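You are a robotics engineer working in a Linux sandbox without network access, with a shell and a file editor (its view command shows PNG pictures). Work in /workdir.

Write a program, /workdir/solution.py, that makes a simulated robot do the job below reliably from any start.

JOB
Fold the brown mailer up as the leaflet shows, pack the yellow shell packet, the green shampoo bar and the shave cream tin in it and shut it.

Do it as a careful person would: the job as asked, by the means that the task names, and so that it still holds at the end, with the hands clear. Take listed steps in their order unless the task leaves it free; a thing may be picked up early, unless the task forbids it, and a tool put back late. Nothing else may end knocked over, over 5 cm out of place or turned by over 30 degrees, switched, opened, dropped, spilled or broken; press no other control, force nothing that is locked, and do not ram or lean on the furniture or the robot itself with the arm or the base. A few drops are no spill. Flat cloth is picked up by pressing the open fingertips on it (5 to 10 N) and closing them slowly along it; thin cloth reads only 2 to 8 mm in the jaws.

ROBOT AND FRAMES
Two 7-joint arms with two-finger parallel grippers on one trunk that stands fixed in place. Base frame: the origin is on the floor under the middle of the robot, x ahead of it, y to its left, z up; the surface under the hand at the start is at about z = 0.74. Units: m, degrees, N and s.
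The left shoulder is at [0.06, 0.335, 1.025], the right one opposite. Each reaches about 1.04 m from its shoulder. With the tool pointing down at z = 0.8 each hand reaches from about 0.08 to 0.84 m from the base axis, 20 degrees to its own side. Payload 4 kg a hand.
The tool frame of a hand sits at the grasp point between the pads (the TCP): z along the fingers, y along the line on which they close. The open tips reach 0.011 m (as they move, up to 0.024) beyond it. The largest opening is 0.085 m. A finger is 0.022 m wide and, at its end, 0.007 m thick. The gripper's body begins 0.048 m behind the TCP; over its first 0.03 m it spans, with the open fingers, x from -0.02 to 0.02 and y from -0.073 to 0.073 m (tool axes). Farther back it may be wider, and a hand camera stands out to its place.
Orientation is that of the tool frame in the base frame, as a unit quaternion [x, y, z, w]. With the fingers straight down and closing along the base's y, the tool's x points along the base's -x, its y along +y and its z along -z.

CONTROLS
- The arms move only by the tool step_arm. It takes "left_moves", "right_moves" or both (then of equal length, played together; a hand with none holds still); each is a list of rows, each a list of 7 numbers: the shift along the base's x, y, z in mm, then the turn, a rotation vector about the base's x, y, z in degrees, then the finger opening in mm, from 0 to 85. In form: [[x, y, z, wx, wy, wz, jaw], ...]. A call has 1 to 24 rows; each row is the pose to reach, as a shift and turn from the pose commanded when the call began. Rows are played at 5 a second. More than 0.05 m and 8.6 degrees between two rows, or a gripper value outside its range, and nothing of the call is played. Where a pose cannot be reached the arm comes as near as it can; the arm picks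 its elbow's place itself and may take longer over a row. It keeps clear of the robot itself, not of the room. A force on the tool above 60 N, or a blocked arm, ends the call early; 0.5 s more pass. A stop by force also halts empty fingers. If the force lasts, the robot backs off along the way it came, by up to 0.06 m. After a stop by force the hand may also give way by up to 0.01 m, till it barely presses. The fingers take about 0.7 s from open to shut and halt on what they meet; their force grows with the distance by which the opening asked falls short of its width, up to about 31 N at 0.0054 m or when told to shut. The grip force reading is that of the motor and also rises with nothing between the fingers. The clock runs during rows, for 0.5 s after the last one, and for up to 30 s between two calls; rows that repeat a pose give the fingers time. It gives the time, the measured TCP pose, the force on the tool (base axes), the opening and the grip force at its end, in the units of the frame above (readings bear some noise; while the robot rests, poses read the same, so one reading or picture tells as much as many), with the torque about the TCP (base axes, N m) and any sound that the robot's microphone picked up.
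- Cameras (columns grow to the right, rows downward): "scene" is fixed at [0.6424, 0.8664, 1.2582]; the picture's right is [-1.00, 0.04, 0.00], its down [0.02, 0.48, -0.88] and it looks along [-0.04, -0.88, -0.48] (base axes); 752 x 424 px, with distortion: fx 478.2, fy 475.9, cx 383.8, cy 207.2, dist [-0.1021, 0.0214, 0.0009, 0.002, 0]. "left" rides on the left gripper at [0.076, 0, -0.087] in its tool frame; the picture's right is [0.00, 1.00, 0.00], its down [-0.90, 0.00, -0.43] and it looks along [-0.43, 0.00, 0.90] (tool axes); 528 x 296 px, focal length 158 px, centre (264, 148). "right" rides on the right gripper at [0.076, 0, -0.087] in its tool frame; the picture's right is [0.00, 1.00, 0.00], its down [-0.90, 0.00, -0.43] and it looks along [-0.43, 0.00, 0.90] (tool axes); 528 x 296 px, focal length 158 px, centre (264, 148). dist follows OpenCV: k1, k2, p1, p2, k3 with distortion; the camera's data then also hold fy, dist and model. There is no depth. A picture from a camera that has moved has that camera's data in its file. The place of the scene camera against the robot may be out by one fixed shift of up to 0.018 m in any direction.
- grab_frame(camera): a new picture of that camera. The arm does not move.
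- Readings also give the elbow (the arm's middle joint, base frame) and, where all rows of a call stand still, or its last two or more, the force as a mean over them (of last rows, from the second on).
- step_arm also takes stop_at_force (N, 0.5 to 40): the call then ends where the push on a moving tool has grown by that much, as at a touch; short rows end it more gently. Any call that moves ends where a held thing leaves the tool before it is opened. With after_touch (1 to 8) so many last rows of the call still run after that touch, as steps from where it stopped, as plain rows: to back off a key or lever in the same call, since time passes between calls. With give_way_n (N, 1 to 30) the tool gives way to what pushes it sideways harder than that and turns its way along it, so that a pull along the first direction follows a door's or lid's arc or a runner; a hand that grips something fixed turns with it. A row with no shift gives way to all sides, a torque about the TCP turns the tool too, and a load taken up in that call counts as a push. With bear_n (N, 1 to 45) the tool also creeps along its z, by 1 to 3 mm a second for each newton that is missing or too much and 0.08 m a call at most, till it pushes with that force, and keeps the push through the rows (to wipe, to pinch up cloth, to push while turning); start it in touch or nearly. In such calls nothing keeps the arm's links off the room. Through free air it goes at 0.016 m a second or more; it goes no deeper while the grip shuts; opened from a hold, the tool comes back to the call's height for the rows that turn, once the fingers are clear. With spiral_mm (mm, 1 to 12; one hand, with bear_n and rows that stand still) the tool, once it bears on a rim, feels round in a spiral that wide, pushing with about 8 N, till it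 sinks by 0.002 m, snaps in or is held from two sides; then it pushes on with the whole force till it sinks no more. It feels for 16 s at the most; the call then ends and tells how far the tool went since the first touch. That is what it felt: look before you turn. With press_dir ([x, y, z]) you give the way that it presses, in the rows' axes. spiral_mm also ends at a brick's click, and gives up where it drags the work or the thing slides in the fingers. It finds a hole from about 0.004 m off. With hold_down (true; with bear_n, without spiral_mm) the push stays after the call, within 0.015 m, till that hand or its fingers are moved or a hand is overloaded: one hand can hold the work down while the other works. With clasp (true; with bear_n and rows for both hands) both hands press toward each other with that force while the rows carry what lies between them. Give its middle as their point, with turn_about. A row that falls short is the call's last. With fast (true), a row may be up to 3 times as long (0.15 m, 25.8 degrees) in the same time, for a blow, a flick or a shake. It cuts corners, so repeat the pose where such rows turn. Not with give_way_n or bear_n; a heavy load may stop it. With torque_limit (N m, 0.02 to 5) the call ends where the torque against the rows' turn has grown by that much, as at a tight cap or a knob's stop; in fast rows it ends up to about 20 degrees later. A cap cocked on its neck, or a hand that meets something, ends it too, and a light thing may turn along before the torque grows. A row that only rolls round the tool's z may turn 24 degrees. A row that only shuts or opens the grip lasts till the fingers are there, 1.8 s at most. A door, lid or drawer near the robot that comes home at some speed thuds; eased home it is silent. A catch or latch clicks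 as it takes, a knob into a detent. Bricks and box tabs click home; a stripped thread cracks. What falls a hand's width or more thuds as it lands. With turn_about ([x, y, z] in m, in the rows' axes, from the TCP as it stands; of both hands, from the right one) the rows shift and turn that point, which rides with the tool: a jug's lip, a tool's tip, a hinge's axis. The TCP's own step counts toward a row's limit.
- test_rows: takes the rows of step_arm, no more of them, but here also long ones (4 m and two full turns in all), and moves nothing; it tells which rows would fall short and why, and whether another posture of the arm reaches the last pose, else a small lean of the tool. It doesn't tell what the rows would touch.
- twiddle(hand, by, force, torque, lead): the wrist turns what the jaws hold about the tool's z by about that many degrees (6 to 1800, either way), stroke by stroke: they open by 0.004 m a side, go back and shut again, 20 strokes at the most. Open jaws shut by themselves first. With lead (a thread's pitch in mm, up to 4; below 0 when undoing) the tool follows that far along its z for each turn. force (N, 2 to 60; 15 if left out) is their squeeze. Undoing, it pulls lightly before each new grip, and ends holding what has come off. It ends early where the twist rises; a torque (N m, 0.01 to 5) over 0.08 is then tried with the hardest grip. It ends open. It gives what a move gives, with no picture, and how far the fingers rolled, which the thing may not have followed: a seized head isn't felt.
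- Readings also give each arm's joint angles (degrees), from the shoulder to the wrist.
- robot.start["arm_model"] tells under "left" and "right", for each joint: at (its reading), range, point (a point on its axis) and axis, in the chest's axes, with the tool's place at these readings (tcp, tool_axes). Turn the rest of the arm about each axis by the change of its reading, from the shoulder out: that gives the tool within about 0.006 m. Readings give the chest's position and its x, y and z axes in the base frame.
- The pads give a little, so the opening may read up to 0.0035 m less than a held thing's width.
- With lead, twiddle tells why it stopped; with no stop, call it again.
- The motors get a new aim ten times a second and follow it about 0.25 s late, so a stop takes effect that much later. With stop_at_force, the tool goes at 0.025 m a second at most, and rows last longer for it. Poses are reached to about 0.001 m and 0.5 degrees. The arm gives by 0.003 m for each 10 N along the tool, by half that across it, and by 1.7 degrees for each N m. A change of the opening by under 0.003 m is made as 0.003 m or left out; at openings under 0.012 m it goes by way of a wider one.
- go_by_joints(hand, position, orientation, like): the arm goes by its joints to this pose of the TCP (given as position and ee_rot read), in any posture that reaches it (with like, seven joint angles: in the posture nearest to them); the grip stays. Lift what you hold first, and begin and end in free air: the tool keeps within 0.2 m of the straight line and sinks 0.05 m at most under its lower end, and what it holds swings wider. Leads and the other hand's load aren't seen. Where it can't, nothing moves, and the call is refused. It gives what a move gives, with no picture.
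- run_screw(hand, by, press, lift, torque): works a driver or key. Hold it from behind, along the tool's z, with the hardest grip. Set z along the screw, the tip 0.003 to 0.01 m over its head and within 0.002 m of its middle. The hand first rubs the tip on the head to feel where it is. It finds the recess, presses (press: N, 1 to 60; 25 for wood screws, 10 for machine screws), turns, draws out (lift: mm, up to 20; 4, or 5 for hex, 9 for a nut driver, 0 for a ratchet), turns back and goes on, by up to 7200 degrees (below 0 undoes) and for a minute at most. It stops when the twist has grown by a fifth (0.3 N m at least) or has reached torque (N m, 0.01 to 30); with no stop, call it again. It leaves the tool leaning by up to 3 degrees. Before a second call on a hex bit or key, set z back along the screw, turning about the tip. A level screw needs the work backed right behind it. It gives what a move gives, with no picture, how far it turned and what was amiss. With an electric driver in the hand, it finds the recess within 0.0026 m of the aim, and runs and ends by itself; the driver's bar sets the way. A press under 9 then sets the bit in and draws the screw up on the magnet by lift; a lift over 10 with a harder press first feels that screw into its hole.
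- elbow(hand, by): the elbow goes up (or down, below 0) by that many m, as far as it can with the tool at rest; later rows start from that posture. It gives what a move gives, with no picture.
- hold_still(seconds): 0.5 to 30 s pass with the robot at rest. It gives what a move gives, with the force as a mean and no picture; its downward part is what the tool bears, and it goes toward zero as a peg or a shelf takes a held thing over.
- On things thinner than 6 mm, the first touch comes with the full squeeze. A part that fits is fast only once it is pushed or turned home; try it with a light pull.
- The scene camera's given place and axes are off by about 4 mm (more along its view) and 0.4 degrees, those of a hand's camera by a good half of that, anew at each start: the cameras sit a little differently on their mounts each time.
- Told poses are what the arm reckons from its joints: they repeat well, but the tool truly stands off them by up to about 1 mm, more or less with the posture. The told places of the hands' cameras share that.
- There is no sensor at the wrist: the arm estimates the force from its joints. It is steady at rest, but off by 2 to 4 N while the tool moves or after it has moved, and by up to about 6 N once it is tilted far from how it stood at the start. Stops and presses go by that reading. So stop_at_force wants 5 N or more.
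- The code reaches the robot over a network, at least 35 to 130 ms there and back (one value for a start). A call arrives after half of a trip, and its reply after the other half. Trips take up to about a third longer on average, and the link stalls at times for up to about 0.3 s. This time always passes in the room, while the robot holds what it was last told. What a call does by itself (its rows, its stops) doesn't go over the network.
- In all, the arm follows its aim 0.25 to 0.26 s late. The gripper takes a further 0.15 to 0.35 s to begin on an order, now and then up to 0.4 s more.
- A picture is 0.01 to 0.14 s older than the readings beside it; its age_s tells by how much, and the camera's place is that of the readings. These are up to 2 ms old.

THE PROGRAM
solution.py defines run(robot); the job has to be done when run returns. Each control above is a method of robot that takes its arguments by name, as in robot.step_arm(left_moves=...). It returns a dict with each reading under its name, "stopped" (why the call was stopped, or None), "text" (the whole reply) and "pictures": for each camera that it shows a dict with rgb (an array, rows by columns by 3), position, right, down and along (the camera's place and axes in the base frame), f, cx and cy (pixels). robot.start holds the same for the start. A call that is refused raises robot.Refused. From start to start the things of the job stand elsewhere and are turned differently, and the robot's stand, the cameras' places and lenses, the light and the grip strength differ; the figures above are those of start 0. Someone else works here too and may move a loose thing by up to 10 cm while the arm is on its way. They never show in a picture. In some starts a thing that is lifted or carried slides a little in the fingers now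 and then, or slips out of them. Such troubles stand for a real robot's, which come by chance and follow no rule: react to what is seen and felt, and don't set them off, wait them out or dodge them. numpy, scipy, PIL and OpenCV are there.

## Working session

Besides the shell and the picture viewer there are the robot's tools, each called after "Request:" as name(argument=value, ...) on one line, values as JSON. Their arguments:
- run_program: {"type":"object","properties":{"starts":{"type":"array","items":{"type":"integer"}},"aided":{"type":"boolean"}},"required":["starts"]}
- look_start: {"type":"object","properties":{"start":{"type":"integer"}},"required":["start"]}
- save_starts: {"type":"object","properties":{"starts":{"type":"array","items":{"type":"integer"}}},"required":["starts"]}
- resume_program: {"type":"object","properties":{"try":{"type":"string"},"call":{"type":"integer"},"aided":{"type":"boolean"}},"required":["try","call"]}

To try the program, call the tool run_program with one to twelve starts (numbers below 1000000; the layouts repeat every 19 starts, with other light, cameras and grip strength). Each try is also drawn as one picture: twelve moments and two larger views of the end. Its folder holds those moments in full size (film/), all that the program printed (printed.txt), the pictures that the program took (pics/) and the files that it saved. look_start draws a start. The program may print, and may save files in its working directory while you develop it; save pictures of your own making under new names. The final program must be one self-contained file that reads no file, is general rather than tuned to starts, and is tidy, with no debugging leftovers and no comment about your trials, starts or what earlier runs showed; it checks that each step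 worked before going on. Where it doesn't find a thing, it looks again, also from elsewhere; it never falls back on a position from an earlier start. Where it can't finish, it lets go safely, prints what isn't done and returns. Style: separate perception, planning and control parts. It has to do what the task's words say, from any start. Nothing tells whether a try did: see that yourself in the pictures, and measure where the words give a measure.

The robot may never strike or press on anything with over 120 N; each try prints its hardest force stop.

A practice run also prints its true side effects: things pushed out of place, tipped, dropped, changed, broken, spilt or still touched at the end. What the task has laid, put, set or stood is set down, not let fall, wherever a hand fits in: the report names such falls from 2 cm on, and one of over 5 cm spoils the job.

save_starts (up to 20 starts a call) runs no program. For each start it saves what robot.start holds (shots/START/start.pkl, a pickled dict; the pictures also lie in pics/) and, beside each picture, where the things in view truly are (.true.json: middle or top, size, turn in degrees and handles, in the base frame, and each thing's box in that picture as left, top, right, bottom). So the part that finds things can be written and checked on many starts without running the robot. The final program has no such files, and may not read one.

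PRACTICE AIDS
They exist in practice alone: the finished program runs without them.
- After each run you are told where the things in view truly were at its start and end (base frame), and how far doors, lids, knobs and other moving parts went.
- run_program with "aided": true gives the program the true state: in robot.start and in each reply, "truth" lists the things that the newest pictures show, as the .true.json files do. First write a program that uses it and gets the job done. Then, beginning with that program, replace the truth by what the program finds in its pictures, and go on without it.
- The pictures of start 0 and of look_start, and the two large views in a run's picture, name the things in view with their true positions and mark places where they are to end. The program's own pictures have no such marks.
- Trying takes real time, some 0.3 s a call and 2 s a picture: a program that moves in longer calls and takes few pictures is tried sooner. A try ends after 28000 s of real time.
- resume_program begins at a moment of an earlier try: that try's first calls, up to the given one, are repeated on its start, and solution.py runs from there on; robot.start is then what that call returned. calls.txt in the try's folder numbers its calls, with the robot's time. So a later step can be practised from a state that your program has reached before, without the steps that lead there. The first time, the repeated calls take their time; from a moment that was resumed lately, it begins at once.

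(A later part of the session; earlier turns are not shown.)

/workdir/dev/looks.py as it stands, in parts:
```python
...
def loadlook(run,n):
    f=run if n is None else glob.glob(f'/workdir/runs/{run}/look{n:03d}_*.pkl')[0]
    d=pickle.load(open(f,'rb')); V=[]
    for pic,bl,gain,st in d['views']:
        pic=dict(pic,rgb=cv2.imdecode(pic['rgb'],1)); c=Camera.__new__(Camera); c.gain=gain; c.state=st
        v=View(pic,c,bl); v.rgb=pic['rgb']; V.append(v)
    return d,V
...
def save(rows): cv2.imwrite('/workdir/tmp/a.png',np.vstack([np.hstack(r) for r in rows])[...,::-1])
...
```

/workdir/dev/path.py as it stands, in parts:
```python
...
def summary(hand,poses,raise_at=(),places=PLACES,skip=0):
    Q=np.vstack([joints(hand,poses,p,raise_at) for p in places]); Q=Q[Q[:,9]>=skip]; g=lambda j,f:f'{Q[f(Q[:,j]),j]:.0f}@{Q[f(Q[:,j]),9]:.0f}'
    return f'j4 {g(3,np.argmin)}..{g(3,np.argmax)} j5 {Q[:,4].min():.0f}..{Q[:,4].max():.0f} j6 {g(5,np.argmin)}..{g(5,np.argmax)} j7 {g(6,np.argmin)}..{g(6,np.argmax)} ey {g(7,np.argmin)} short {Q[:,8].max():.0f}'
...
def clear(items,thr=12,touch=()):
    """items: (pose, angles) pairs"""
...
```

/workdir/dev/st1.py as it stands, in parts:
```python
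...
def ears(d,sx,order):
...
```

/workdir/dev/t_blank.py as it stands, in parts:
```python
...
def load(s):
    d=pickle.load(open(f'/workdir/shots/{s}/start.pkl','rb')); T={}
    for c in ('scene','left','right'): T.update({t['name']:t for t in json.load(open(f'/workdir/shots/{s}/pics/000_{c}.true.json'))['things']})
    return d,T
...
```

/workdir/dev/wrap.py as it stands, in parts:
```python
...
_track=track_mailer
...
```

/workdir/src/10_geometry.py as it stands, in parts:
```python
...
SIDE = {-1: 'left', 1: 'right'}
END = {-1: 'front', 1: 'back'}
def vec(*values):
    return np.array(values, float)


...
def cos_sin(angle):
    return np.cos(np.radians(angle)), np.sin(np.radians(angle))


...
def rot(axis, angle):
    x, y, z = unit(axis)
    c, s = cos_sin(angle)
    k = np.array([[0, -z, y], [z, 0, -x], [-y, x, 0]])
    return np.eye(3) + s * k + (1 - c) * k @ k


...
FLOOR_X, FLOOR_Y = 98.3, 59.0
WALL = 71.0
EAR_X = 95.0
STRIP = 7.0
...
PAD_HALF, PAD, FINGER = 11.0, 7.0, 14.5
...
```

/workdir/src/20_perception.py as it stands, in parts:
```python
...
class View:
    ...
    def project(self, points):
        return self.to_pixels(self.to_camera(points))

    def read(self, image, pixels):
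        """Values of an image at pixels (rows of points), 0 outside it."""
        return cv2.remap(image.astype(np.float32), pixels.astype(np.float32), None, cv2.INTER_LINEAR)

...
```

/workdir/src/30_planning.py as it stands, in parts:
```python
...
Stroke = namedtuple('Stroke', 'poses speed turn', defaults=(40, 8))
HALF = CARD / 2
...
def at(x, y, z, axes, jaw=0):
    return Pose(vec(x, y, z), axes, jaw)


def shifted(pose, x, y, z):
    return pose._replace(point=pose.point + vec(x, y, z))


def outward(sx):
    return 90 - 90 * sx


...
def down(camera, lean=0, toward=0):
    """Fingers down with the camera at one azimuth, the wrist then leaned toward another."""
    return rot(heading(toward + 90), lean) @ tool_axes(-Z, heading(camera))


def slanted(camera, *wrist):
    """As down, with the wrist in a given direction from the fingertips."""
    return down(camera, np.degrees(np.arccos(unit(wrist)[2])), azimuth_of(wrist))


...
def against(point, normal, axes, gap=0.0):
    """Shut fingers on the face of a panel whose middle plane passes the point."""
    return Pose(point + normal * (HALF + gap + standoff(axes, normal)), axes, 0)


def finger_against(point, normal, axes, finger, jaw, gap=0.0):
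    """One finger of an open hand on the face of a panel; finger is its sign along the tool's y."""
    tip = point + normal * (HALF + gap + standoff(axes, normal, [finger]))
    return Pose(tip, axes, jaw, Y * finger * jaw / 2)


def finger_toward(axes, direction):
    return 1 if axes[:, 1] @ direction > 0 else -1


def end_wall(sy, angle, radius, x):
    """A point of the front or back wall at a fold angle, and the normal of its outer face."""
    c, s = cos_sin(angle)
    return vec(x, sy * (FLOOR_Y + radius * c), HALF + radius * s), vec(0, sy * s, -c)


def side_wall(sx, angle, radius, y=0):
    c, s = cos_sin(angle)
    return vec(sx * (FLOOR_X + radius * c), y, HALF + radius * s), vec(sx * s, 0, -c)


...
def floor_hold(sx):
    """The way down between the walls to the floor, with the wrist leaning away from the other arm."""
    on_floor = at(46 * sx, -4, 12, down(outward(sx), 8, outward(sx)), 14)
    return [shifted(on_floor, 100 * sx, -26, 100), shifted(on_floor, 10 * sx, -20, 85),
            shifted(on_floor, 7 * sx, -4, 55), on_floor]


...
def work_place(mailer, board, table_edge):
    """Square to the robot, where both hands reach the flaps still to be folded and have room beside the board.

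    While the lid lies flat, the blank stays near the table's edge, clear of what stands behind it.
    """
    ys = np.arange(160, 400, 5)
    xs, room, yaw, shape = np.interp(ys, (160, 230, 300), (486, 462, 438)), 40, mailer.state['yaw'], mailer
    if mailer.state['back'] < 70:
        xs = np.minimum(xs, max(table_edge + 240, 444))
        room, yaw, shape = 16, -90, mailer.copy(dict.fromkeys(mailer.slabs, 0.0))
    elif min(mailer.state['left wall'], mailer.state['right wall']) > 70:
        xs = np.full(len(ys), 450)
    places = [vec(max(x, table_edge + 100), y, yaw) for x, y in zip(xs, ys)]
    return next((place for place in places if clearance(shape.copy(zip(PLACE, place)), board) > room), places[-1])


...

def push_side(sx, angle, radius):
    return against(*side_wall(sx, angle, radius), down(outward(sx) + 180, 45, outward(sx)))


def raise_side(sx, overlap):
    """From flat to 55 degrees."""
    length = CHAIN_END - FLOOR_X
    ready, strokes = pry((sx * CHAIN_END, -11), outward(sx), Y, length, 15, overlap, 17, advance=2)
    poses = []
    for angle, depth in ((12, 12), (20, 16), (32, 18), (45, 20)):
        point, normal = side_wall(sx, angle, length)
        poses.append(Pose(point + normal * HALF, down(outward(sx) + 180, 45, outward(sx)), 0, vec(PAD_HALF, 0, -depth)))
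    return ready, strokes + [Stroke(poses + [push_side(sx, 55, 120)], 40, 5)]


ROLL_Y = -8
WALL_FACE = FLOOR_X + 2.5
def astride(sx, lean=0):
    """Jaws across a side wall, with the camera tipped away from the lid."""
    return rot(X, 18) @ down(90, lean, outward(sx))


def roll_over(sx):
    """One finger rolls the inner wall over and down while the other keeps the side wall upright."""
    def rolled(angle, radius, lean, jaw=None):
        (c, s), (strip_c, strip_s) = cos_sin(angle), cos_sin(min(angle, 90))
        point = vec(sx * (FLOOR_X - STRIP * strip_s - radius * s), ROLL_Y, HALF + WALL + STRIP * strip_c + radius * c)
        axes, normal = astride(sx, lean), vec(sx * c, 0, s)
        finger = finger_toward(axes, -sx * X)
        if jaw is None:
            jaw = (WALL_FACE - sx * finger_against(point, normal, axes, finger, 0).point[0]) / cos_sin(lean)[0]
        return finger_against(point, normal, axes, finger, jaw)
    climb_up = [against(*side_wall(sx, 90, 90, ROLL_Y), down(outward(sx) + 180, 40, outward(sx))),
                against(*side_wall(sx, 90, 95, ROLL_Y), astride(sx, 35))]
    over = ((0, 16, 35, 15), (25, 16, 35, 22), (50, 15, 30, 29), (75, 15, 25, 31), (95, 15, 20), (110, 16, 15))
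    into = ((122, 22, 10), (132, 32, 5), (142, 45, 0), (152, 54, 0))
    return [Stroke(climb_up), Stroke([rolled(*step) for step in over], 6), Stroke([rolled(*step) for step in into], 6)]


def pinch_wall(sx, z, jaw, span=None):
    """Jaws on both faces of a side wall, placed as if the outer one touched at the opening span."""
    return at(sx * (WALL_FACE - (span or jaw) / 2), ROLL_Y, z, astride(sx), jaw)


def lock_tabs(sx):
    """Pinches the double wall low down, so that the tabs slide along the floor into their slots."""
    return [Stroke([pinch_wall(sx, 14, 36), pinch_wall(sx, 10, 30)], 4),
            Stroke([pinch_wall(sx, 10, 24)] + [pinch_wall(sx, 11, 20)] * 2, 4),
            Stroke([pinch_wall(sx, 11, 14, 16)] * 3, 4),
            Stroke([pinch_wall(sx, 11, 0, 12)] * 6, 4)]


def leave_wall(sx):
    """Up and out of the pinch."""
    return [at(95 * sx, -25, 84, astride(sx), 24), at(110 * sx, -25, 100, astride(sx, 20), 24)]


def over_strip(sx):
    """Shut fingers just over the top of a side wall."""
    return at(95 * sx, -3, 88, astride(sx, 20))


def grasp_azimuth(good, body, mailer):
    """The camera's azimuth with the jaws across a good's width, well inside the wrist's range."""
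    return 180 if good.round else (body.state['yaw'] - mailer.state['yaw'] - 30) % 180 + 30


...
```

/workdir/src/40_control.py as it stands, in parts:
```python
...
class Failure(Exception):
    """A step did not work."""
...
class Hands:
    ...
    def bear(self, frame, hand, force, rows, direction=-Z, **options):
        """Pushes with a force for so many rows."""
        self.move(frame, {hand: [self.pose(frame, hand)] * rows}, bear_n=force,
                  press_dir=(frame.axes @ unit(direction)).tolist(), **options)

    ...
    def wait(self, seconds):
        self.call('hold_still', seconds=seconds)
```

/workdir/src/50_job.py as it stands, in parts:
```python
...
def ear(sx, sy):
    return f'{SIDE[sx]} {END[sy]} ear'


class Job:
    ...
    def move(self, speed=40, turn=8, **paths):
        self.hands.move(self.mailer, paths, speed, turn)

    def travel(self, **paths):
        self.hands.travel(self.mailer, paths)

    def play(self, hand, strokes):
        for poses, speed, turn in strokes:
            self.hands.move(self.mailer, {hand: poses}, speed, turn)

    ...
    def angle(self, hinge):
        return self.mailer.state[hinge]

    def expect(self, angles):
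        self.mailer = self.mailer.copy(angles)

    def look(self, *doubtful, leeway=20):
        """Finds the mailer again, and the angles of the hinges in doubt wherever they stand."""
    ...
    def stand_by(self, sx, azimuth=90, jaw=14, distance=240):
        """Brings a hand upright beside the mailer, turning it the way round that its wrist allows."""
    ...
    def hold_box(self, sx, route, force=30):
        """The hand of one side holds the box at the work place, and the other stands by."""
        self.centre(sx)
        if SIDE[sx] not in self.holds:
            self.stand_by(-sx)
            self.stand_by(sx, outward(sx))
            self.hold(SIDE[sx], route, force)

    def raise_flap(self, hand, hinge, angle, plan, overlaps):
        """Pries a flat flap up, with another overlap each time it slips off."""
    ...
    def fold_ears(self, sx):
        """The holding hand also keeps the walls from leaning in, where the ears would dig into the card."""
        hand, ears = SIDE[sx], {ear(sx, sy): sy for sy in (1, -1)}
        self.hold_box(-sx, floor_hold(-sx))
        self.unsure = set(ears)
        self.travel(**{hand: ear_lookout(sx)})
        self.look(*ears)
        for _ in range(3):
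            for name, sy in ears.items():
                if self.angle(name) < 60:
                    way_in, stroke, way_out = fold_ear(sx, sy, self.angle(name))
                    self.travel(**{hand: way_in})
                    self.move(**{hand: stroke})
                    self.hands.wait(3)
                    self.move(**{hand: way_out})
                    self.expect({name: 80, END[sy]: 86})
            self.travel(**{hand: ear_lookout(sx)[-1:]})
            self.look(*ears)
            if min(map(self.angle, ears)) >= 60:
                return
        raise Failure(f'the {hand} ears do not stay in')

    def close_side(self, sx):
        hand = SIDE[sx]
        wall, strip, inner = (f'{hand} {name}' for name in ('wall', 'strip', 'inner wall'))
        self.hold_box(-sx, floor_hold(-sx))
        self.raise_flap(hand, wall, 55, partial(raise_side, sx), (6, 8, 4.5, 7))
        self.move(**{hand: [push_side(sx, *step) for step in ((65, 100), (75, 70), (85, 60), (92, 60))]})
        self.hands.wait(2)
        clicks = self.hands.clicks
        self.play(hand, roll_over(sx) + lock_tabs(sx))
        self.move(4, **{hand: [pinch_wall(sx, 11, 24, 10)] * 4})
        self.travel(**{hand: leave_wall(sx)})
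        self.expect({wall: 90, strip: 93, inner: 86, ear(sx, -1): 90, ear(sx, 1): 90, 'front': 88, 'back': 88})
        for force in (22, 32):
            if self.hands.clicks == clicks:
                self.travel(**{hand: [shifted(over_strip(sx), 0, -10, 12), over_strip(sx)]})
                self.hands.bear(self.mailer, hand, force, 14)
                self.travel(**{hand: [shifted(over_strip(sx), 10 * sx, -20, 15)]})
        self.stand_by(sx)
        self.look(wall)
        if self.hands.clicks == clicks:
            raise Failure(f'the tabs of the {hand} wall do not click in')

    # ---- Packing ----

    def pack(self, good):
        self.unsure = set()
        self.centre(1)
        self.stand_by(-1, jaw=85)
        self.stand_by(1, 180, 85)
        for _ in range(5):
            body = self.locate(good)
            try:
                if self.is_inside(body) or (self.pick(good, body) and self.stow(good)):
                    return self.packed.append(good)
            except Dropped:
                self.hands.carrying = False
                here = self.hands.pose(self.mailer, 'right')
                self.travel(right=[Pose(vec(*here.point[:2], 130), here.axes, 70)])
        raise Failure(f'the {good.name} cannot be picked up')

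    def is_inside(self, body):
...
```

```bash
cd /workdir && cat > tmp/e1.py <<'E'
exec(open('/workdir/dev/path.py').read())
PL=[(487,160,-95),(513,160,-85),(462,230,-95),(488,230,-85),(432,300,-95),(458,300,-85)]
def aside(sx,wrist,lean,twist): return down(outward(sx)+180+sx*(wrist-twist),lean,outward(sx)+sx*wrist)
def push_ear(sx,sy,angle,gap=0):
    c,s=cos_sin(angle); wrist=sy*12*(1-np.clip(angle/130,0,1))
    axes=aside(sx,wrist,60,0) if sy>0 else aside(sx,wrist,np.interp(angle,(-40,90),(L0,55)),42)
    return against(vec(sx*(EAR_X+29*c),sy*(60-29*s),16),vec(sx*s,sy*c,0),axes,gap)
def ear_lookout(sx): return [at(225*sx,-15,100,slanted(90+50*sx,0.3*sx,0.3,0.9)),at(200*sx,0,70,slanted(90+70*sx,0.6*sx,0.25,0.75)),at(190*sx,0,45,aside(sx,0,45,15))]
def fold_ear(sx,sy,angle):
    start=int(np.clip(angle+9,-40,60)); ready,clear=push_ear(sx,sy,start,25),push_ear(sx,sy,80,6)
    if sy>0: wi=[at(185*sx,80,40,aside(sx,4,55,10)),shifted(ready,50*sx,17,13)._replace(axes=aside(sx,4,58,0)),shifted(ready,20*sx,11,4),ready]
    else: wi=[at(170*sx,-40,85,aside(sx,5,45,35)),shifted(ready,14*sx,-2,70)._replace(axes=aside(sx,-3,45,42)),shifted(ready,6*sx,-2,25),ready]
    st=[push_ear(sx,sy,s) for s in (*range(start,130,20),135,150)]
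    return wi,st,[push_ear(sx,sy,125),push_ear(sx,sy,105),clear,shifted(clear,65*sx,0,15)._replace(axes=aside(sx,4*sy,55,25))]
for L0 in (45,50):
  for sx in (1,-1):
    for sy in (1,-1):
      wi,st,wo=fold_ear(sx,sy,-44); A=[*range(-35,130,20),135,150]
      n='RL'[sx<0]; e=n+'BF'[sy<0]+'E'; base={'F':88,'B':86,'LID':-5,n+'BE':80,n+'FE':-44}
      it=[(p,{**base,e:-44}) for p in wi]+[(p,{**base,e:a-(8 if a>130 else 0)}) for p,a in zip(st,A)]+[(p,{**base,e:a}) for p,a in zip(wo,(120,100,80,80))]
      if sy>0 and L0>45: continue
      print(L0,e,summary(SIDE[sx],ear_lookout(sx)+wi+st+wo,(2,3),PL,skip=2)); 
      if sx>0: print('    ',clear(it,touch=[e]),'|',clear([(a._replace(point=a.point+t*(b.point-a.point)),it[0][1]) for a,b in zip(wi,wi[1:]) for t in (0,.33,.66,1)]))
E
python3 tmp/e1.py
```

```text
45 RBE j4 42@5..118@2 j5 -121..-44 j6 27@2..78@5 j7 89@2..170@16 ey -353@2 short 0
     RBE/spring-=-5@4 RO/pad+=3@7 base/pad+=4@11 B/back+=10@14 RW/camera=10@4 | RBE/foll-=-5@11
45 RFE j4 84@2..136@5 j5 -161..-44 j6 26@4..62@21 j7 89@2..153@21 ey -353@2 short 0
     RFE/spring+=-6@4 RO/back+=2@13 base/back+=2@13 F/back-=6@14 | RFE/foll+=-3@11
45 LBE j4 40@5..98@2 j5 -52..-18 j6 59@2..105@5 j7 112@2..152@16 ey 480@6 short 0
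45 LFE j4 72@2..135@5 j5 -81..-18 j6 41@6..87@2 j7 112@2..142@6 ey 452@4 short 0
50 RFE j4 84@2..139@5 j5 -163..-44 j6 26@4..63@21 j7 89@2..153@21 ey -353@2 short 0
     RFE/foll+=-5@4 RO/back+=2@13 base/back+=2@13 F/back-=6@14 | RFE/foll+=-2@11
50 LFE j4 72@2..134@5 j5 -79..-18 j6 45@6..87@2 j7 112@2..145@6 ey 452@4 short 0
```

```bash
cd /workdir && python3 - <<'E'
p='src/30_planning.py'; s=open(p).read()
a=s.index('def ear_lookout('); b=s.index('def push_side(')
s=s[:a]+'''def from_side(sx, lean, back=0, twist=0):
    """The wrist leaning out to one side and by some degrees back, the camera on top but twisted toward the lid."""
    return down(outward(-sx) + sx * (back - twist), lean, outward(sx) + sx * back)


def ear_lookout(sx):
    """The way to a low view of the ears. The wrist leans away from the robot first, so that it stays bent."""
    return [at(225 * sx, -15, 100, slanted(90 + 50 * sx, 0.3 * sx, 0.3, 0.9)),
            at(200 * sx, 0, 70, slanted(90 + 70 * sx, 0.6 * sx, 0.25, 0.75)),
            at(190 * sx, 0, 45, from_side(sx, 45, 0, 15))]


def push_ear(sx, sy, angle, gap=0):
    """A hand that reaches in low from the side, on the outer face of an ear."""
    c, s = cos_sin(angle)
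    back = 12 * sy * (1 - np.clip(angle / 130, 0, 1))
    axes = from_side(sx, 60, back) if sy > 0 else from_side(sx, np.interp(angle, (-40, 90), (46, 55)), back, 42)
    return against(vec(sx * (EAR_X + 29 * c), sy * (60 - 29 * s), 16), vec(sx * s, sy * c, 0), axes, gap)


def fold_ear(sx, sy, angle):
    """The way round or over an ear that stands at an angle, the stroke that folds it and the way out."""
    start = int(np.clip(angle + 9, -40, 60))
    ready, clear = push_ear(sx, sy, start, 22 if sy > 0 else 32), push_ear(sx, sy, 80, 6)
    if sy > 0:
        way_in = [at(185 * sx, 90, 38, from_side(sx, 55, 4, 10)),
                  shifted(ready, 56 * sx, 20, 15)._replace(axes=from_side(sx, 58, 6)), shifted(ready, 20 * sx, 14, 4)]
    else:
        way_in = [at(170 * sx, -40, 85, from_side(sx, 45, 5, 35)),
                  shifted(ready, 14 * sx, 0, 70)._replace(axes=from_side(sx, 45, -3, 42)), shifted(ready, 4 * sx, 0, 25)]
    stroke = [push_ear(sx, sy, step) for step in (*range(start, 130, 20), 135, 150)]
    away = shifted(clear, 65 * sx, 0, 15)._replace(axes=from_side(sx, 55, 4 * sy, 25))
    return way_in + [ready], stroke, [push_ear(sx, sy, 125), push_ear(sx, sy, 105), clear, away]


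'''+s[b:]
s=s.replace('''    xs, room, yaw, shape = np.interp(ys, (160, 230, 300), (486, 462, 438)), 40, mailer.state['yaw'], mailer
    if mailer.state['back'] < 70:
        xs = np.minimum(xs, max(table_edge + 240, 444))''','''    xs, room, yaw, shape = np.interp(ys, (160, 230, 300), (500, 474, 445)), 40, mailer.state['yaw'], mailer
    if mailer.state['back'] < 70:
        xs = np.minimum(xs - 12, max(table_edge + 240, 444))''')
s=s.replace("return against(*side_wall(sx, angle, radius), down(outward(sx) + 180, 45, outward(sx)))","return against(*side_wall(sx, angle, radius), from_side(sx, 45))")
s=s.replace("down(outward(sx) + 180, 45, outward(sx)), 0, vec(PAD_HALF, 0, -depth))","from_side(sx, 45), 0, vec(PAD_HALF, 0, -depth))")
s=s.replace("down(outward(sx) + 180, 40, outward(sx))","from_side(sx, 40)")
open(p,'w').write(s)
E
sed -n '/^== 7/,/^== 8/p' runs/044_start18/log.txt | cut -c1-170 | sed -n '1,42p' | tail -32; echo; sed -n '/^== 7/,/^== 8/p' runs/044_start1/log.txt | cut -c1-170 | tail -24
```

```text
#200 362s l:[-47 -3 4] F[0 0 0] w14 [-0.8 -1. -0.2] 
#201 363s l:[-47 -3 4] F[-2 -6 29] w15 [-0.9 -0.1 0.2] 
#202 365s l:[-47 -3 4] F[-1 -1 30] w15 [-0.9 -0.1 0.2] 
#203 368s r:[264 -2 56] F[1 -2 -1] w14 [-0.6 -0.3 0.] 
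 L27 ag0.86 n115 sp[0.1 0.2 0.1] err [-0.6 -0.3 0.]
#206 369s r:[264 -2 5] F[-1 -1 -2] w14 [-0.6 -0.3 0.] 
#207 371s r:[256 -1 0] F[8 -2 2] w13 [-0.6 -0.3 0.] 
#208 374s r:[255 -1 4] F[8 -3 0] w14 [-0.7 -0.2 0.1] RT3 RI3
#209 377s r:[255 2 4] F[10 -1 2] w16 [-1. -0.2 0.1] 
#211 elbow right
#212 382s r:[245 3 8] F[0 -1 -1] w16 q12 [-1.2 -0.1 0.2] RO7
#213 elbow right
#214 387s r:[177 1 92] F[1 -1 -2] w0 [-0.8 0.1 0.4] B82 F83 RO48 RT8 RFE80 RI8
 L28 ag0.76 n184 sp[0.2 0.2 0.1] err [0.1 0.1 0.4] RO51/48.1 RT0/8.3
#217 388s r:[106 1 60] F[4 -1 -1] w0 [0.1 0.1 0.4] RBE94 RO91 RT-0 RFE94 RI1
#219 elbow right
#220 ! stopped in row 3 (right hand): the held thing left the tool;
#221 397s r:[107 -8 98] F[1 -1 0] w0 [0.1 0.1 0.4] RBE89 RO88 RT2 RFE89
#222 400s r:[86 -6 74] F[4 -3 6] w27 [0.1 0.1 0.4] RBE96 RO91 RT76 RFE97 RI16
#223 402s r:[82 -5 34] F[4 0 9] w45 [0.1 0.1 0.4] RBE93 RT77 RFE93 RI86
#224 405s r:[86 -7 13] F[3 -1 2] w31 [-0.2 -0. 0.1] RT76
#225 406s r:[90 -8 11] F[1 -2 0] w20 [-0.2 -0. 0.1] RBE90 RFE90 RI96
#226 407s r:[92 -8 11] F[1 -3 0] w16 [-0.2 -0. 0.1] RO90 RT72 RI103
#227 409s r:[95 -8 12] F[1 -4 0] w9 [-0.2 -0. 0.1] RT69 RI111
#228 410s r:[95 -8 12] F[1 -2 1] w24 [-0.2 -0. 0.1] 
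#229 412s r:[109 -25 101] F[1 -3 0] w24 [0.1 0.1 0.4] RBE81 RO51 RT42 RFE81 RI62
#230 413s r:[95 -3 88] F[0 -3 -2] w0 [0.1 0.1 0.4] 
#231 417s r:[89 -3 78] F[1 -5 22] w0 [0.1 0.1 0.4] RBE92 RO54 RT47 RFE91 RI70
#232 418s r:[113 -25 93] F[0 -2 1] w0 [0.1 0.1 0.4] RBE81 RO48 RT43 RFE81 RI62
#233 419s r:[95 -3 89] F[0 -1 2] w0 [0.1 0.1 0.4] RI64
#234 423s r:[84 -3 77] F[-2 -6 31] w0 [0.1 0.1 0.4] B84 RBE101 RO56 RT47 RFE100 RI70
#235 424s r:[117 -25 88] F[0 -2 2] w0 [0.1 0.1 0.4] RBE82 F85 RO45 RT43 RFE82 RI62

#207 399s r:[244 4 8] F[0 -1 0] w14 [-1.2 1.9 0.] RO6
#208 elbow right
#209 403s r:[177 1 92] F[1 0 -1] w0 [-1.1 1.9 -0.3] F83 RO48 RFE80 RBE82 RT8 RI7
 L28 ag0.76 n179 sp[0.2 0.2 0.1] err [0.7 -0.1 -0.3] RO51/48.3
#212 404s r:[107 1 60] F[5 1 0] w0 [0.7 -0.1 -0.3] B84 RO90 RFE91 RBE91 RT-0 RI1
#214 elbow right
#215 ! stopped in row 3 (right hand): the held thing left the tool;
#216 413s r:[107 -8 97] F[1 0 -3] w0 [0.7 -0.1 -0.3] RO88 RFE89 RBE89 RT2
#217 416s r:[86 -7 73] F[2 0 6] w27 [0.7 -0.1 -0.3] RO90 RFE92 RBE92 RT79 RI14
#218 419s r:[81 -8 28] F[1 0 4] w38 [0.7 -0.1 -0.3] F84 RBE90 RT90 RI58
#219 421s r:[86 -9 11] F[-1 0 4] w39 [0.5 -0.1 0.] RFE90 RT93 RI66
#220 422s r:[90 -8 12] F[1 0 0] w20 [0.5 -0.1 0.] RT75 RI96
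#221 424s r:[93 -8 12] F[1 -1 1] w14 [0.5 -0.1 0.] RT70 RI106
#222 426s r:[95 -8 12] F[1 -1 2] w9 [0.5 -0.1 0.] RI110
#223 427s r:[95 -8 12] F[-3 0 0] w24 [0.5 -0.1 0.] RT74 RI105
#224 429s r:[109 -25 101] F[0 0 -1] w24 [0.7 -0.1 -0.3] 
#225 431s r:[96 -3 88] F[0 1 -1] w0 [0.7 -0.1 -0.3] 
#226 ! heard: click, click
#226 434s r:[94 -3 77] F[3 -4 22] w0 [0.7 -0.1 -0.3] F86 B86 RT80 RI99
#227 436s r:[108 -24 96] F[-1 1 1] w0 [0.7 -0.1 -0.3] 
#228 437s r:[240 -30 131] F[-1 0 0] w14 [0.5 -0.1 0.] 
#229 439s r:[240 -31 130] F[-1 -1 2] w14 [0.5 -0.1 0.] 
 L29 ag0.92 n152 sp[0.3 0.2 0.1] err [0.5 -0. 0.2] RO90/89.7 RT93/80.0 RI86/99.3
== 8 roll the left wall over (call 231, 901s real)
```

```bash
cd /workdir && cat > dev/angs.py <<'E'
import pickle,glob,sys
AB={'front':'F','back':'B','lid':'LID','tuck':'T'}
for s in ('left','right'):
    for k,v in (('wall','O'),('strip','T'),('inner wall','I'),('wing','W'),('front ear','FE'),('back ear','BE')): AB[f'{s} {k}']=s[0].upper()+v
for r in sorted(glob.glob(f'/workdir/runs/{sys.argv[1]}*')):
    S={int(f[-6:-4]):pickle.load(open(f,'rb'))['call'] for f in glob.glob(r+'/state*.pkl')}; o=[]
    for f in sorted(glob.glob(r+'/look*_track.pkl')):
        d=pickle.load(open(f,'rb')); st=max(k for k,c in S.items() if c<=d['call']-1); a={AB[k]:v for k,v in d['ang'].items()}
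        if int(sys.argv[2])<=st<=int(sys.argv[3]): o.append(f'{st}:'+'/'.join(f'{a.get(k,0):.1f}' for k in sys.argv[4:]))
    print(r[-12:],*o)
E
python3 dev/angs.py 044 5 8 F B; for s in 1 7 10 12; do echo "-- $s"; sed -n '/^== 7/,/^== 9/p' runs/044_start$s/log.txt | grep -A13 "8[0-9] -[67] 7[0-9]\]" | grep -v "elbow\|^--" | sed 's/^#[0-9]* [0-9]*s //; s/ \[[-0-9. ]*\] */ /; s/[RL][FB]E[0-9]*//g' | cut -c1-60 | grep -v "^ L\|^==\|240" | paste -sd'|' | tr -s ' ' | cut -c1-1100; done
```

```text
s/044_start1 5:88.7/89.8 5:86.5/83.4 6:86.5/83.4 6:86.5/83.4 6:86.6/86.5 7:86.6/86.5 7:86.6/86.5 7:82.7/85.1 7:86.5/87.7 8:87.6/87.8 8:88.0/87.9 8:87.2/87.7 8:89.1/89.1
/044_start10 5:89.4/88.7 5:89.4/88.7 5:89.4/88.7 5:86.4/84.1 6:86.4/84.1 6:86.4/84.2 6:85.1/86.8 7:85.1/86.7 7:85.1/86.7 7:83.5/85.1 7:86.1/87.9 8:87.7/87.9 8:88.2/88.8 8:88.2/88.8 8:88.2/88.8 8:87.2/87.5 8:88.8/89.2
/044_start12 5:89.9/89.1 5:87.5/85.9 5:87.5/85.9 5:87.2/85.8 5:87.2/85.8 5:87.2/85.8 5:87.2/85.8 5:86.3/85.8 6:86.3/85.8 6:86.3/85.8 6:84.9/85.8 7:84.9/85.8 7:84.9/85.8 7:84.4/83.6 7:88.0/87.9 8:88.1/88.0 8:88.1/88.0 8:87.1/87.3 8:89.1/89.0
/044_start18 5:90.2/88.0 5:90.2/88.0 5:90.2/88.0 5:87.8/85.6 6:87.8/85.6 6:87.8/85.6 6:86.6/83.2 7:86.6/83.2 7:86.6/83.2 7:83.2/82.4 7:85.3/85.3 7:85.3/85.2 7:85.3/85.2 7:85.3/84.1 7:85.3/84.1 7:85.3/84.1 7:85.3/84.1 7:86.5/86.4 7:86.5/86.3 7:86.5/86.3 7:86.5/86.3 7:86.5/86.3 7:87.3/86.8
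s/044_start3 5:90.1/84.3 5:90.1/84.3 5:90.1/84.3
s/044_start7 5:88.1/88.9 5:88.1/88.9 5:88.1/88.9 5:87.0/84.3 6:87.0/84.2 6:87.0/84.2 6:86.0/87.2 7:86.0/87.2 7:86.0/87.1 7:83.5/84.7 7:86.5/87.7 8:87.7/87.7 8:88.2/88.6 8:88.2/88.6 8:88.2/88.6 8:87.4/87.3 8:89.1/89.0
-- 1
r:[86 -7 73] F[2 0 6] w27 RO90 RT79 RI14|r:[81 -8 28] F[1 0 4] w38 F84 RT90 RI58|r:[86 -9 11] F[-1 0 4] w39 RT93 RI66|r:[90 -8 12] F[1 0 0] w20 RT75 RI96|r:[93 -8 12] F[1 -1 1] w14 RT70 RI106|r:[95 -8 12] F[1 -1 2] w9 RI110|r:[95 -8 12] F[-3 0 0] w24 RT74 RI105|r:[109 -25 101] F[0 0 -1] w24 |r:[96 -3 88] F[0 1 -1] w0 |#226 ! heard: click, click|r:[94 -3 77] F[3 -4 22] w0 F86 B86 RT80 RI99|r:[108 -24 96] F[-1 1 1] w0 
-- 7
r:[87 -7 72] F[1 0 6] w27 RO91 RT83 RI10 |r:[82 -7 27] F[0 2 4] w38 RT90 RI59 |r:[87 -7 12] F[3 0 8] w31 RT92 RI71|r:[89 -8 12] F[-2 1 5] w24 RT81 RI86|r:[93 -8 12] F[0 2 6] w17 RT73 RI100|r:[96 -8 12] F[0 -1 7] w10 RT70 RI110|r:[96 -8 11] F[-1 2 3] w24 RT76 RI104|r:[110 -25 100] F[-1 1 1] w24 |r:[95 -3 88] F[-1 1 2] w0 |#236 ! heard: click, click|r:[93 -3 77] F[4 -5 22] w0 F86 B86 RT80 RI99|r:[108 -24 95] F[-1 2 0] w0 |r:[241 -30 131] F[-2 1 0] w14 |r:[239 -30 130] F[0 0 0] w14 
-- 10
r:[87 -6 72] F[1 -2 6] w26 RO90 RI11 RT84 |r:[82 -8 27] F[-3 -1 1] w38 RI60 RT91 |r:[85 -8 12] F[0 -1 4] w31 F85 RI72|r:[89 -8 12] F[-5 -1 1] w21 RI92 RT78|r:[91 -8 12] F[-4 0 1] w15 RI104 RT71|r:[94 -8 12] F[-4 -1 3] w9 RI110|r:[96 -8 11] F[-2 0 0] w24 RI103 RT76|r:[110 -25 100] F[1 -2 0] w24 |r:[94 -3 88] F[0 -4 1] w0 |#227 ! heard: click, click|r:[94 -3 77] F[6 -7 22] w0 RI100 RT80|r:[108 -25 96] F[-1 -3 0] w0 B87|r:[280 -40 260] F[0 0 1] w14 
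-- 12
r:[86 -7 72] F[1 -2 5] w28 RO90 RI21 RT78|#291 ! stops so far: 1|r:[81 -9 27] F[-1 0 2] w36 RI62 RT89|#292 ! stops so far: 1|r:[86 -8 11] F[1 -2 4] w30 RI74|#293 ! stops so far: 1|r:[88 -8 12] F[-3 -1 2] w22 RI91 RT78|#294 ! stops so far: 1 | stopped in row 3 (right hand): the |#295 ! stops so far: 1|r:[93 -8 12] F[-2 -2 2] w14 RI107 RT70|#296 ! stops so far: 1|r:[94 -8 11] F[-4 -2 0] w9 RI110|#297 ! stops so far: 1|r:[96 -8 10] F[-2 -1 0] w24 RI106 RT74|l:[-88 -7 70] F[-2 -1 3] w26 LO90 LT93 LI8|#338 ! stops so far: 1|l:[-82 -8 27] F[1 -3 0] w37 q1 LT99 LI51|#339 ! stops so far: 1|l:[-86 -8 12] F[-1 -1 2] w30 q-4 LT93 LI70|#340 ! stops so far: 1|l:[-88 -8 12] F[3 -1 3] w22 q-3 LT79 LI89|#341 ! stops so far: 1 | stopped in row 3 (left hand): the h|#342 ! heard: click, click | stops so far: 1|l:[-93 -8 11] F[-1 -1 0] w14 q-4 LI99|#343 ! stops so far: 1|l:[-95 -9 11] F[-1 -1 0] w9 q-4 LT81|#344 ! stops so far: 1|l:[-95 -8 11] F[0 -1 0] w24 q-4 
```

```bash
cd /workdir && grep -n -B3 -A4 "click" runs/035_start12/printed.txt | cut -c1-210 | head -30; grep -n -B3 -A3 "click" runs/033_start12/printed.txt | cut -c1-210 | head -12; grep -n "def seat" -A8 dev/st1.py | cut -c1-220
```

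```text
1-#1 315s l: tip[-85.1 -8.3 12.7] F[-0.3 -1.2 10.4] w32 box[0. 0.] -91.0/0 LI64 LO90 LFE90 LT97 RI86 RO90 RBE90 RT93 F88 B88 LID-7
2-#2 316s l: tip[-89. -8.2 13.6] F[2.7 -0.1 7.1] w22 box[0. 0.] -91.0/0 LI88 LO90 LFE90 LT80 RI86 RO90 RBE90 RT93 F88 B88 LID-7
3:   ! heard: click, click
4-   lost 1
5-#4 319s l: tip[-93.2 -8.2 10.5] F[1. -0.1 1.3] w14 box[0. 0.] -91.0/0 LI98 LO90 LFE90 LT81 RI86 RO90 RBE90 RT93 F89 B89 LID-7
6-#5 320s l: tip[-95.2 -8.5 11.] F[0.5 -2.3 1.6] w9 box[0. 0.] -91.0/0 LO90 LI99 LFE90 LT81 RI86 RO90 RBE90 RT93 F89 B89 LID-7
7-42.1 0.0091
1-#1 264s r: tip[92.3 -2.7 85.1] F[1. -1.1 0.7] w0 box[0. 0.] -91.0/0 RT78 LFE83 LBE80 RI102 RO90 RFE90 F84 B84 RBE90
2:   ! heard: click, click
3-#2 267s r: tip[91. -3.6 75.8] F[5.1 -6.7 22.1] w0 box[-0. 1.] -91.0/0 RT94 LFE83 RI87 RO90 LBE80 RFE90 F87 RBE90 B86
4:['time_s: 267.0', "right joints allow a turn about the tool's z of: [180.0, -270.0]", 'heard: click, click']
5-#3 268s r: tip[95.3 -16.7 94.1] F[0.3 -1.6 -1.3] w0 box[-0. 1.] -91.0/0 RT93 LFE83 LBE80 F88 B87 RFE90 RO90 RI86 RBE90
6-#5 272s elbow r: tip[95.3 -17.2 95.1] F[0.3 -1. -1.3] w14 box[-1. -0.] -91.0/0 RT93 RFE90 RO90 RI86 LFE83 F88 RBE90 LID-7 LBE80
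7-#7 281s l: tip[-262.9 -8.9 45.1] F[0.3 1. 0.3] w14 r: tip[50.3 -14. 95.1] F[0.6 -0.7 -0.3] w14 box[-1. -0.] -91.0/0 RT93 RI86 RFE90 RO90 LID-7 RBE90 F88 LT1 B88
93:def seat(d,sx):
94-    h='right' if sx>0 else 'left'
95-    d.move(**{h:[([sx*93,-15,100],Rr(sx,0),0)]*2+[([sx*93,-3,86],Rr(sx,0),0)]}); d.sync(h)
96-    d.rel(h,*[[0,0,0]]*12,bear_n=22,press_dir=[0,0,-1])
97-    d.move(**{h:[([sx*93,-15,100],Rr(sx,0),0)]})
98-def swap(d):
99-    d.move(left=[([-48,-4,60],hand(180),14),([-48,-12,100],hand(180),14),([-220,-25,100],hand(180),14),([-250,-25,80],hand(90),15),([-262,-5,60],hand(0),15)],
100-           right=[([93,-15,100],Rr(1,0),14)]*2+[([93,-15,100],hand(0),14),([48,-12,100],hand(0),14)])
101-    d.rebox(); d.sync('left')
```

```bash
cd /workdir && python3 - <<'E'
p='src/30_planning.py'; s=open(p).read()
s=s.replace("    back = 12 * sy * (1 - np.clip(angle / 130, 0, 1))\n","    back = sy * np.interp(angle, (0, 130, 160), (12, 0, -6))\n")
s=s.replace("(*range(start, 130, 20), 135, 150)]","(*range(start, 130, 20), 135, 150, 160)]")
s=s.replace("[push_ear(sx, sy, 125), push_ear(sx, sy, 105), clear, away]","[push_ear(sx, sy, step) for step in (140, 120, 100)] + [clear, away]")
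s=s.replace('''def push_side(sx, angle, radius):''','''def right_end(sx, sy):
    """Reaches round the end of the front or back wall and nudges it upright."""
    axes = from_side(sx, 60, 10) if sy > 0 else from_side(sx, 46, -6, 42)
    ready, upright = (against(*end_wall(sy, angle, 36, 76 * sx), axes) for angle in (68, 96))
    away = shifted(ready, 85 * sx, -10 * sy, 12)._replace(axes=from_side(sx, 50, 4 * sy, 25))
    return [away, shifted(ready, 40 * sx, 0, 5), ready] + [upright] * 4 + [ready, shifted(ready, 40 * sx, 0, 5), away]


def push_side(sx, angle, radius):''')
a=s.index('def roll_over('); b=s.index('def pinch_wall(')
s=s[:a]+'''def rolling(sx, angle, radius, lean, jaw=None):
    """One finger on the inner wall as it is rolled over by an angle, the other outside the upright side wall."""
    (c, s), (strip_c, strip_s) = cos_sin(angle), cos_sin(min(angle, 90))
    point = vec(sx * (FLOOR_X - STRIP * strip_s - radius * s), ROLL_Y, HALF + WALL + STRIP * strip_c + radius * c)
    axes, normal = astride(sx, lean), vec(sx * c, 0, s)
    finger = finger_toward(axes, -sx * X)
    if jaw is None:
        jaw = (WALL_FACE - sx * finger_against(point, normal, axes, finger, 0).point[0]) / cos_sin(lean)[0]
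    return finger_against(point, normal, axes, finger, jaw)


def roll_over(sx):
    """From the hand behind the upright side wall to the inner wall just past level."""
    climb_up = [against(*side_wall(sx, 90, 90, ROLL_Y), from_side(sx, 40)),
                against(*side_wall(sx, 90, 95, ROLL_Y), astride(sx, 35))]
    over = ((0, 16, 35, 15), (25, 16, 35, 22), (50, 15, 30, 29), (75, 15, 25, 31), (95, 15, 20), (110, 16, 15))
    return [Stroke(climb_up), Stroke([rolling(sx, *step) for step in over], 6)]


def retake_roll(sx, wall):
    """The way onto a rolled side wall that has sprung out to an angle, and the stroke that rights it."""
    grip, hinge = rolling(sx, 122, 22, 10), vec(sx * FLOOR_X, 0, HALF)

    def tipped(angle, back=0):
        turn = rot(sx * Y, 90 - angle)
        return grip._replace(point=hinge + turn @ (grip.point + vec(sx * min(back, 6), 0, back) - hinge),
                             axes=turn @ grip.axes)
    return [tipped(wall, 70), tipped(wall, 25)], Stroke([tipped(angle) for angle in np.linspace(wall, 90, 5)], 8)


def roll_down(sx):
    return Stroke([rolling(sx, *step) for step in ((122, 22, 10), (132, 32, 5), (142, 45, 0), (152, 54, 0))], 6)


'''+s[b:]
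a=s.index('def lock_tabs('); b=s.index('def grasp_azimuth(')
s=s[:a]+'''def lock_tabs(sx):
    """Pinches the double wall low down, so that the tabs slide along the floor, and draws them into their slots."""
    return [Stroke([pinch_wall(sx, 14, 36), pinch_wall(sx, 10, 30)], 4),
            Stroke([pinch_wall(sx, 10, 24)] + [pinch_wall(sx, 11, 20)] * 2, 4),
            Stroke([pinch_wall(sx, 11, 14, 16)] * 3, 4),
            Stroke([pinch_wall(sx, 12, 0, 12)] * 5, 4),
            Stroke([pinch_wall(sx, 5, 0, 11)] * 3, 2),
            Stroke([pinch_wall(sx, 10, 24, 10)] * 4, 4)]


def over_strip(sx):
    """The way up out of the pinch, to shut fingers just over the top of the side wall."""
    ready = at(93 * sx, -3, 86, astride(sx))
    return [at(95 * sx, -12, 88, astride(sx), 24)] + [shifted(ready, 0, -6, 4)] * 2 + [ready]


'''+s[b:]
open(p,'w').write(s)
p='src/50_job.py'; s=open(p).read()
a=s.index('    def close_side('); b=s.index('    # ---- Packing')
s=s[:a]+'''    def close_side(self, sx):
        hand = SIDE[sx]
        wall, strip, inner = (f'{hand} {name}' for name in ('wall', 'strip', 'inner wall'))
        self.hold_box(-sx, floor_hold(-sx))
        self.unsure = {wall}
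        if self.angle(f'{SIDE[-sx]} wall') < 70 and self.angle(wall) < 70:
            self.travel(**{hand: ear_lookout(sx)[:2] + right_end(sx, 1) + right_end(sx, -1)})
            self.expect(dict.fromkeys(END.values(), 89))
        clicks = self.hands.clicks
        if self.angle(inner) < 30:
            self.raise_side(sx)
            self.play(hand, roll_over(sx))
        else:
            way_in, stroke = retake_roll(sx, self.angle(wall))
            self.travel(**{hand: way_in})
            self.play(hand, [stroke])
        self.expect({wall: 48, strip: 43, inner: 62})
        self.play(hand, [roll_down(sx)] + lock_tabs(sx))
        self.travel(**{hand: over_strip(sx)})
        for force in (22, 32):
            self.hands.bear(self.mailer, hand, force, 14)
            if self.hands.clicks > clicks:
                self.expect({wall: 90, strip: 92, inner: 87, ear(sx, -1): 90, ear(sx, 1): 90, 'front': 88, 'back': 88})
                break
        self.travel(**{hand: [at(93 * sx, -10, 90, astride(sx)), at(115 * sx, -25, 100, astride(sx, 15))]})
        self.stand_by(sx)
        self.look(wall)
        if self.angle(wall) < 85 or self.angle(strip) < 70:
            raise Failure(f'the tabs of the {hand} wall do not click in')

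    def raise_side(self, sx):
        hand, wall = SIDE[sx], f'{SIDE[sx]} wall'
        if self.angle(wall) < 15:
            self.raise_flap(hand, wall, 55, partial(raise_side, sx), (6, 8, 4.5, 7))
        else:
            ready = push_side(sx, self.angle(wall) - 5, 130)
            self.travel(**{hand: [shifted(ready, 45 * sx, 0, 30), shifted(ready, 45 * sx, 0, 0), ready]})
        steps = ((55, 120), (65, 100), (75, 70), (85, 60), (92, 60))
        self.move(**{hand: [push_side(sx, *step) for step in steps]})
        self.hands.wait(2)

'''+s[b:]
s=s.replace("self.expect({name: 80, END[sy]: 86})","self.expect({name: 86, END[sy]: 86})")
open(p,'w').write(s)
E
cat > tmp/e2.py <<'E'
exec(open('/workdir/dev/path.py').read())
PL=[(487,160,-95),(513,160,-85),(462,230,-95),(488,230,-85),(432,300,-95),(458,300,-85)]
for sx in (1,-1):
  n='RL'[sx<0]
  for sy in (1,-1):
    wi,st,wo=fold_ear(sx,sy,-44); e=n+'BF'[sy<0]+'E'; base={'F':88,'B':86,'LID':-5,n+'BE':86,n+'FE':-44}
    if sx>0: print(e,clear([(st[-1],{**base,e:152})],touch=[e]))
base={'F':86,'B':86,'LID':-5,'RBE':86,'RFE':86}
P=ear_lookout(1)[:2]+right_end(1,1)+right_end(1,-1)
print(summary('right',P+[shifted(raise_side(1,6)[0],0,0,50)],(1,2,12),PL,skip=2)); print(clear([(a._replace(point=a.point+t*(b.point-a.point)),base) for a,b in zip(P,P[1:]) for t in (0,.5)],touch=['F','B']))
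print(clear([(a._replace(point=a.point+t*(b.point-a.point)),{**base,'RO':48,'RT':43,'RI':62}) for a,b in zip(P,P[1:]) for t in (0,.5)],touch=['F','B']))
for sx in (1,-1):
  wi,st=retake_roll(sx,48); n='RL'[sx<0]
  print(summary(SIDE[sx],wi+st.poses+roll_down(sx).poses,(0,),PL)); print(clear([(p,{**base,n+'O':a,n+'T':t,n+'I':i}) for p,a,t,i in zip(wi+st.poses,[48,48,48,58,69,80,90],[43,43]+[52]*5,[62,62]+[70]*5)]))
E
python3 tmp/e2.py
```

```text
RBE base/pad+=4@0 B/back+=8@0 RBE/foll+=9@0 RO/pad+=10@0
RFE base/back+=2@0 F/back-=5@0 RO/back+=6@0 RFE/coup-=6@0 RBE/foll+=10@0
j4 57@4..133@21 j5 -154..-20 j6 -65@22..67@3 j7 60@22..170@22 ey -350@10 short 0
RBE/back-=-4@10 RFE/back+=-4@30 RW/camera=-2@9 F/spring+=3@29 B/spring-=5@10 LID/pad+=9@10
RI/coup+=-6@30 RT/coup-=-4@9 RO/coup-=-4@8 RBE/back-=-4@10 RFE/back+=-4@30 RW/camera=-2@9 F/spring+=3@29 B/spring-=5@10 LID/pad+=9@10
j4 67@9..135@0 j5 -65..2 j6 -46@2..55@9 j7 -56@0..31@2 ey -533@0 short 0
RI/pad-=-1@2 RO/pad+=0@3 RFE/pad+=0@6 RT/pad+=2@3 RBE/pad+=5@6
j4 93@0..137@10 j5 -54..-4 j6 -6@10..71@0 j7 10@0..71@3 ey 206@9 short 0
LI/pad+=-1@2 LO/pad-=0@3 LT/pad-=2@3
```

```bash
cd /workdir && grep -h "white" runs/044_start{1,7,10,12}/log.txt | cut -c1-100 | head -12; cat > tmp/t3.py <<'E'
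exec(open('/workdir/dev/looks.py').read().split("if __name__")[0])
rows=[]
for r in ('044_start1','044_start7','044_start10','044_start12'):
    F=[f for f in sorted(glob.glob(f'/workdir/runs/{r}/look*_good.pkl')) if 'tin' in pickle.load(open(f,'rb'))['good']]; row=[]
    for f in F[:3]:
        d,V=loadlook(f,None); v=V[0]; c=v.project(np.array(d['things']['shave cream tin']['centre'])*1000).round().astype(int)
        h=45; P=np.pad(v.rgb,((h,h),(h,h),(0,0)))[c[1]:c[1]+2*h,c[0]:c[0]+2*h]; W=np.pad((v.shade['white']*255*v.known).astype(np.uint8),h)[c[1]:c[1]+2*h,c[0]:c[0]+2*h]
        row+=[cv2.resize(P,(200,200),interpolation=cv2.INTER_CUBIC),cv2.resize(np.dstack([W]*3),(200,200))]
    rows.append(row)
save(rows)
E
python3 tmp/t3.py
```

```text
 L46 white [595.9 -248.6 748.] [1.1 0.6 0. -80.] 0
 L47 white None None 0
 L48 white [596. -248.6 748.] [1. 0.6 0. -80.] 0
 L49 white None None 0
 L50 white [596. -248.4 748.] [1. 0.4 0. -80.] 0
 L51 white None None 0
 L52 white [595.9 -248.3 748.] [1.1 0.3 0. -80.] 0
 L53 white None None 0
 L54 white [595.8 -247.9 748.] [1.2 -0.1 0. -80.] 0
 L55 white None None 0
 L57 white None None 0
 L58 white None None 0
```

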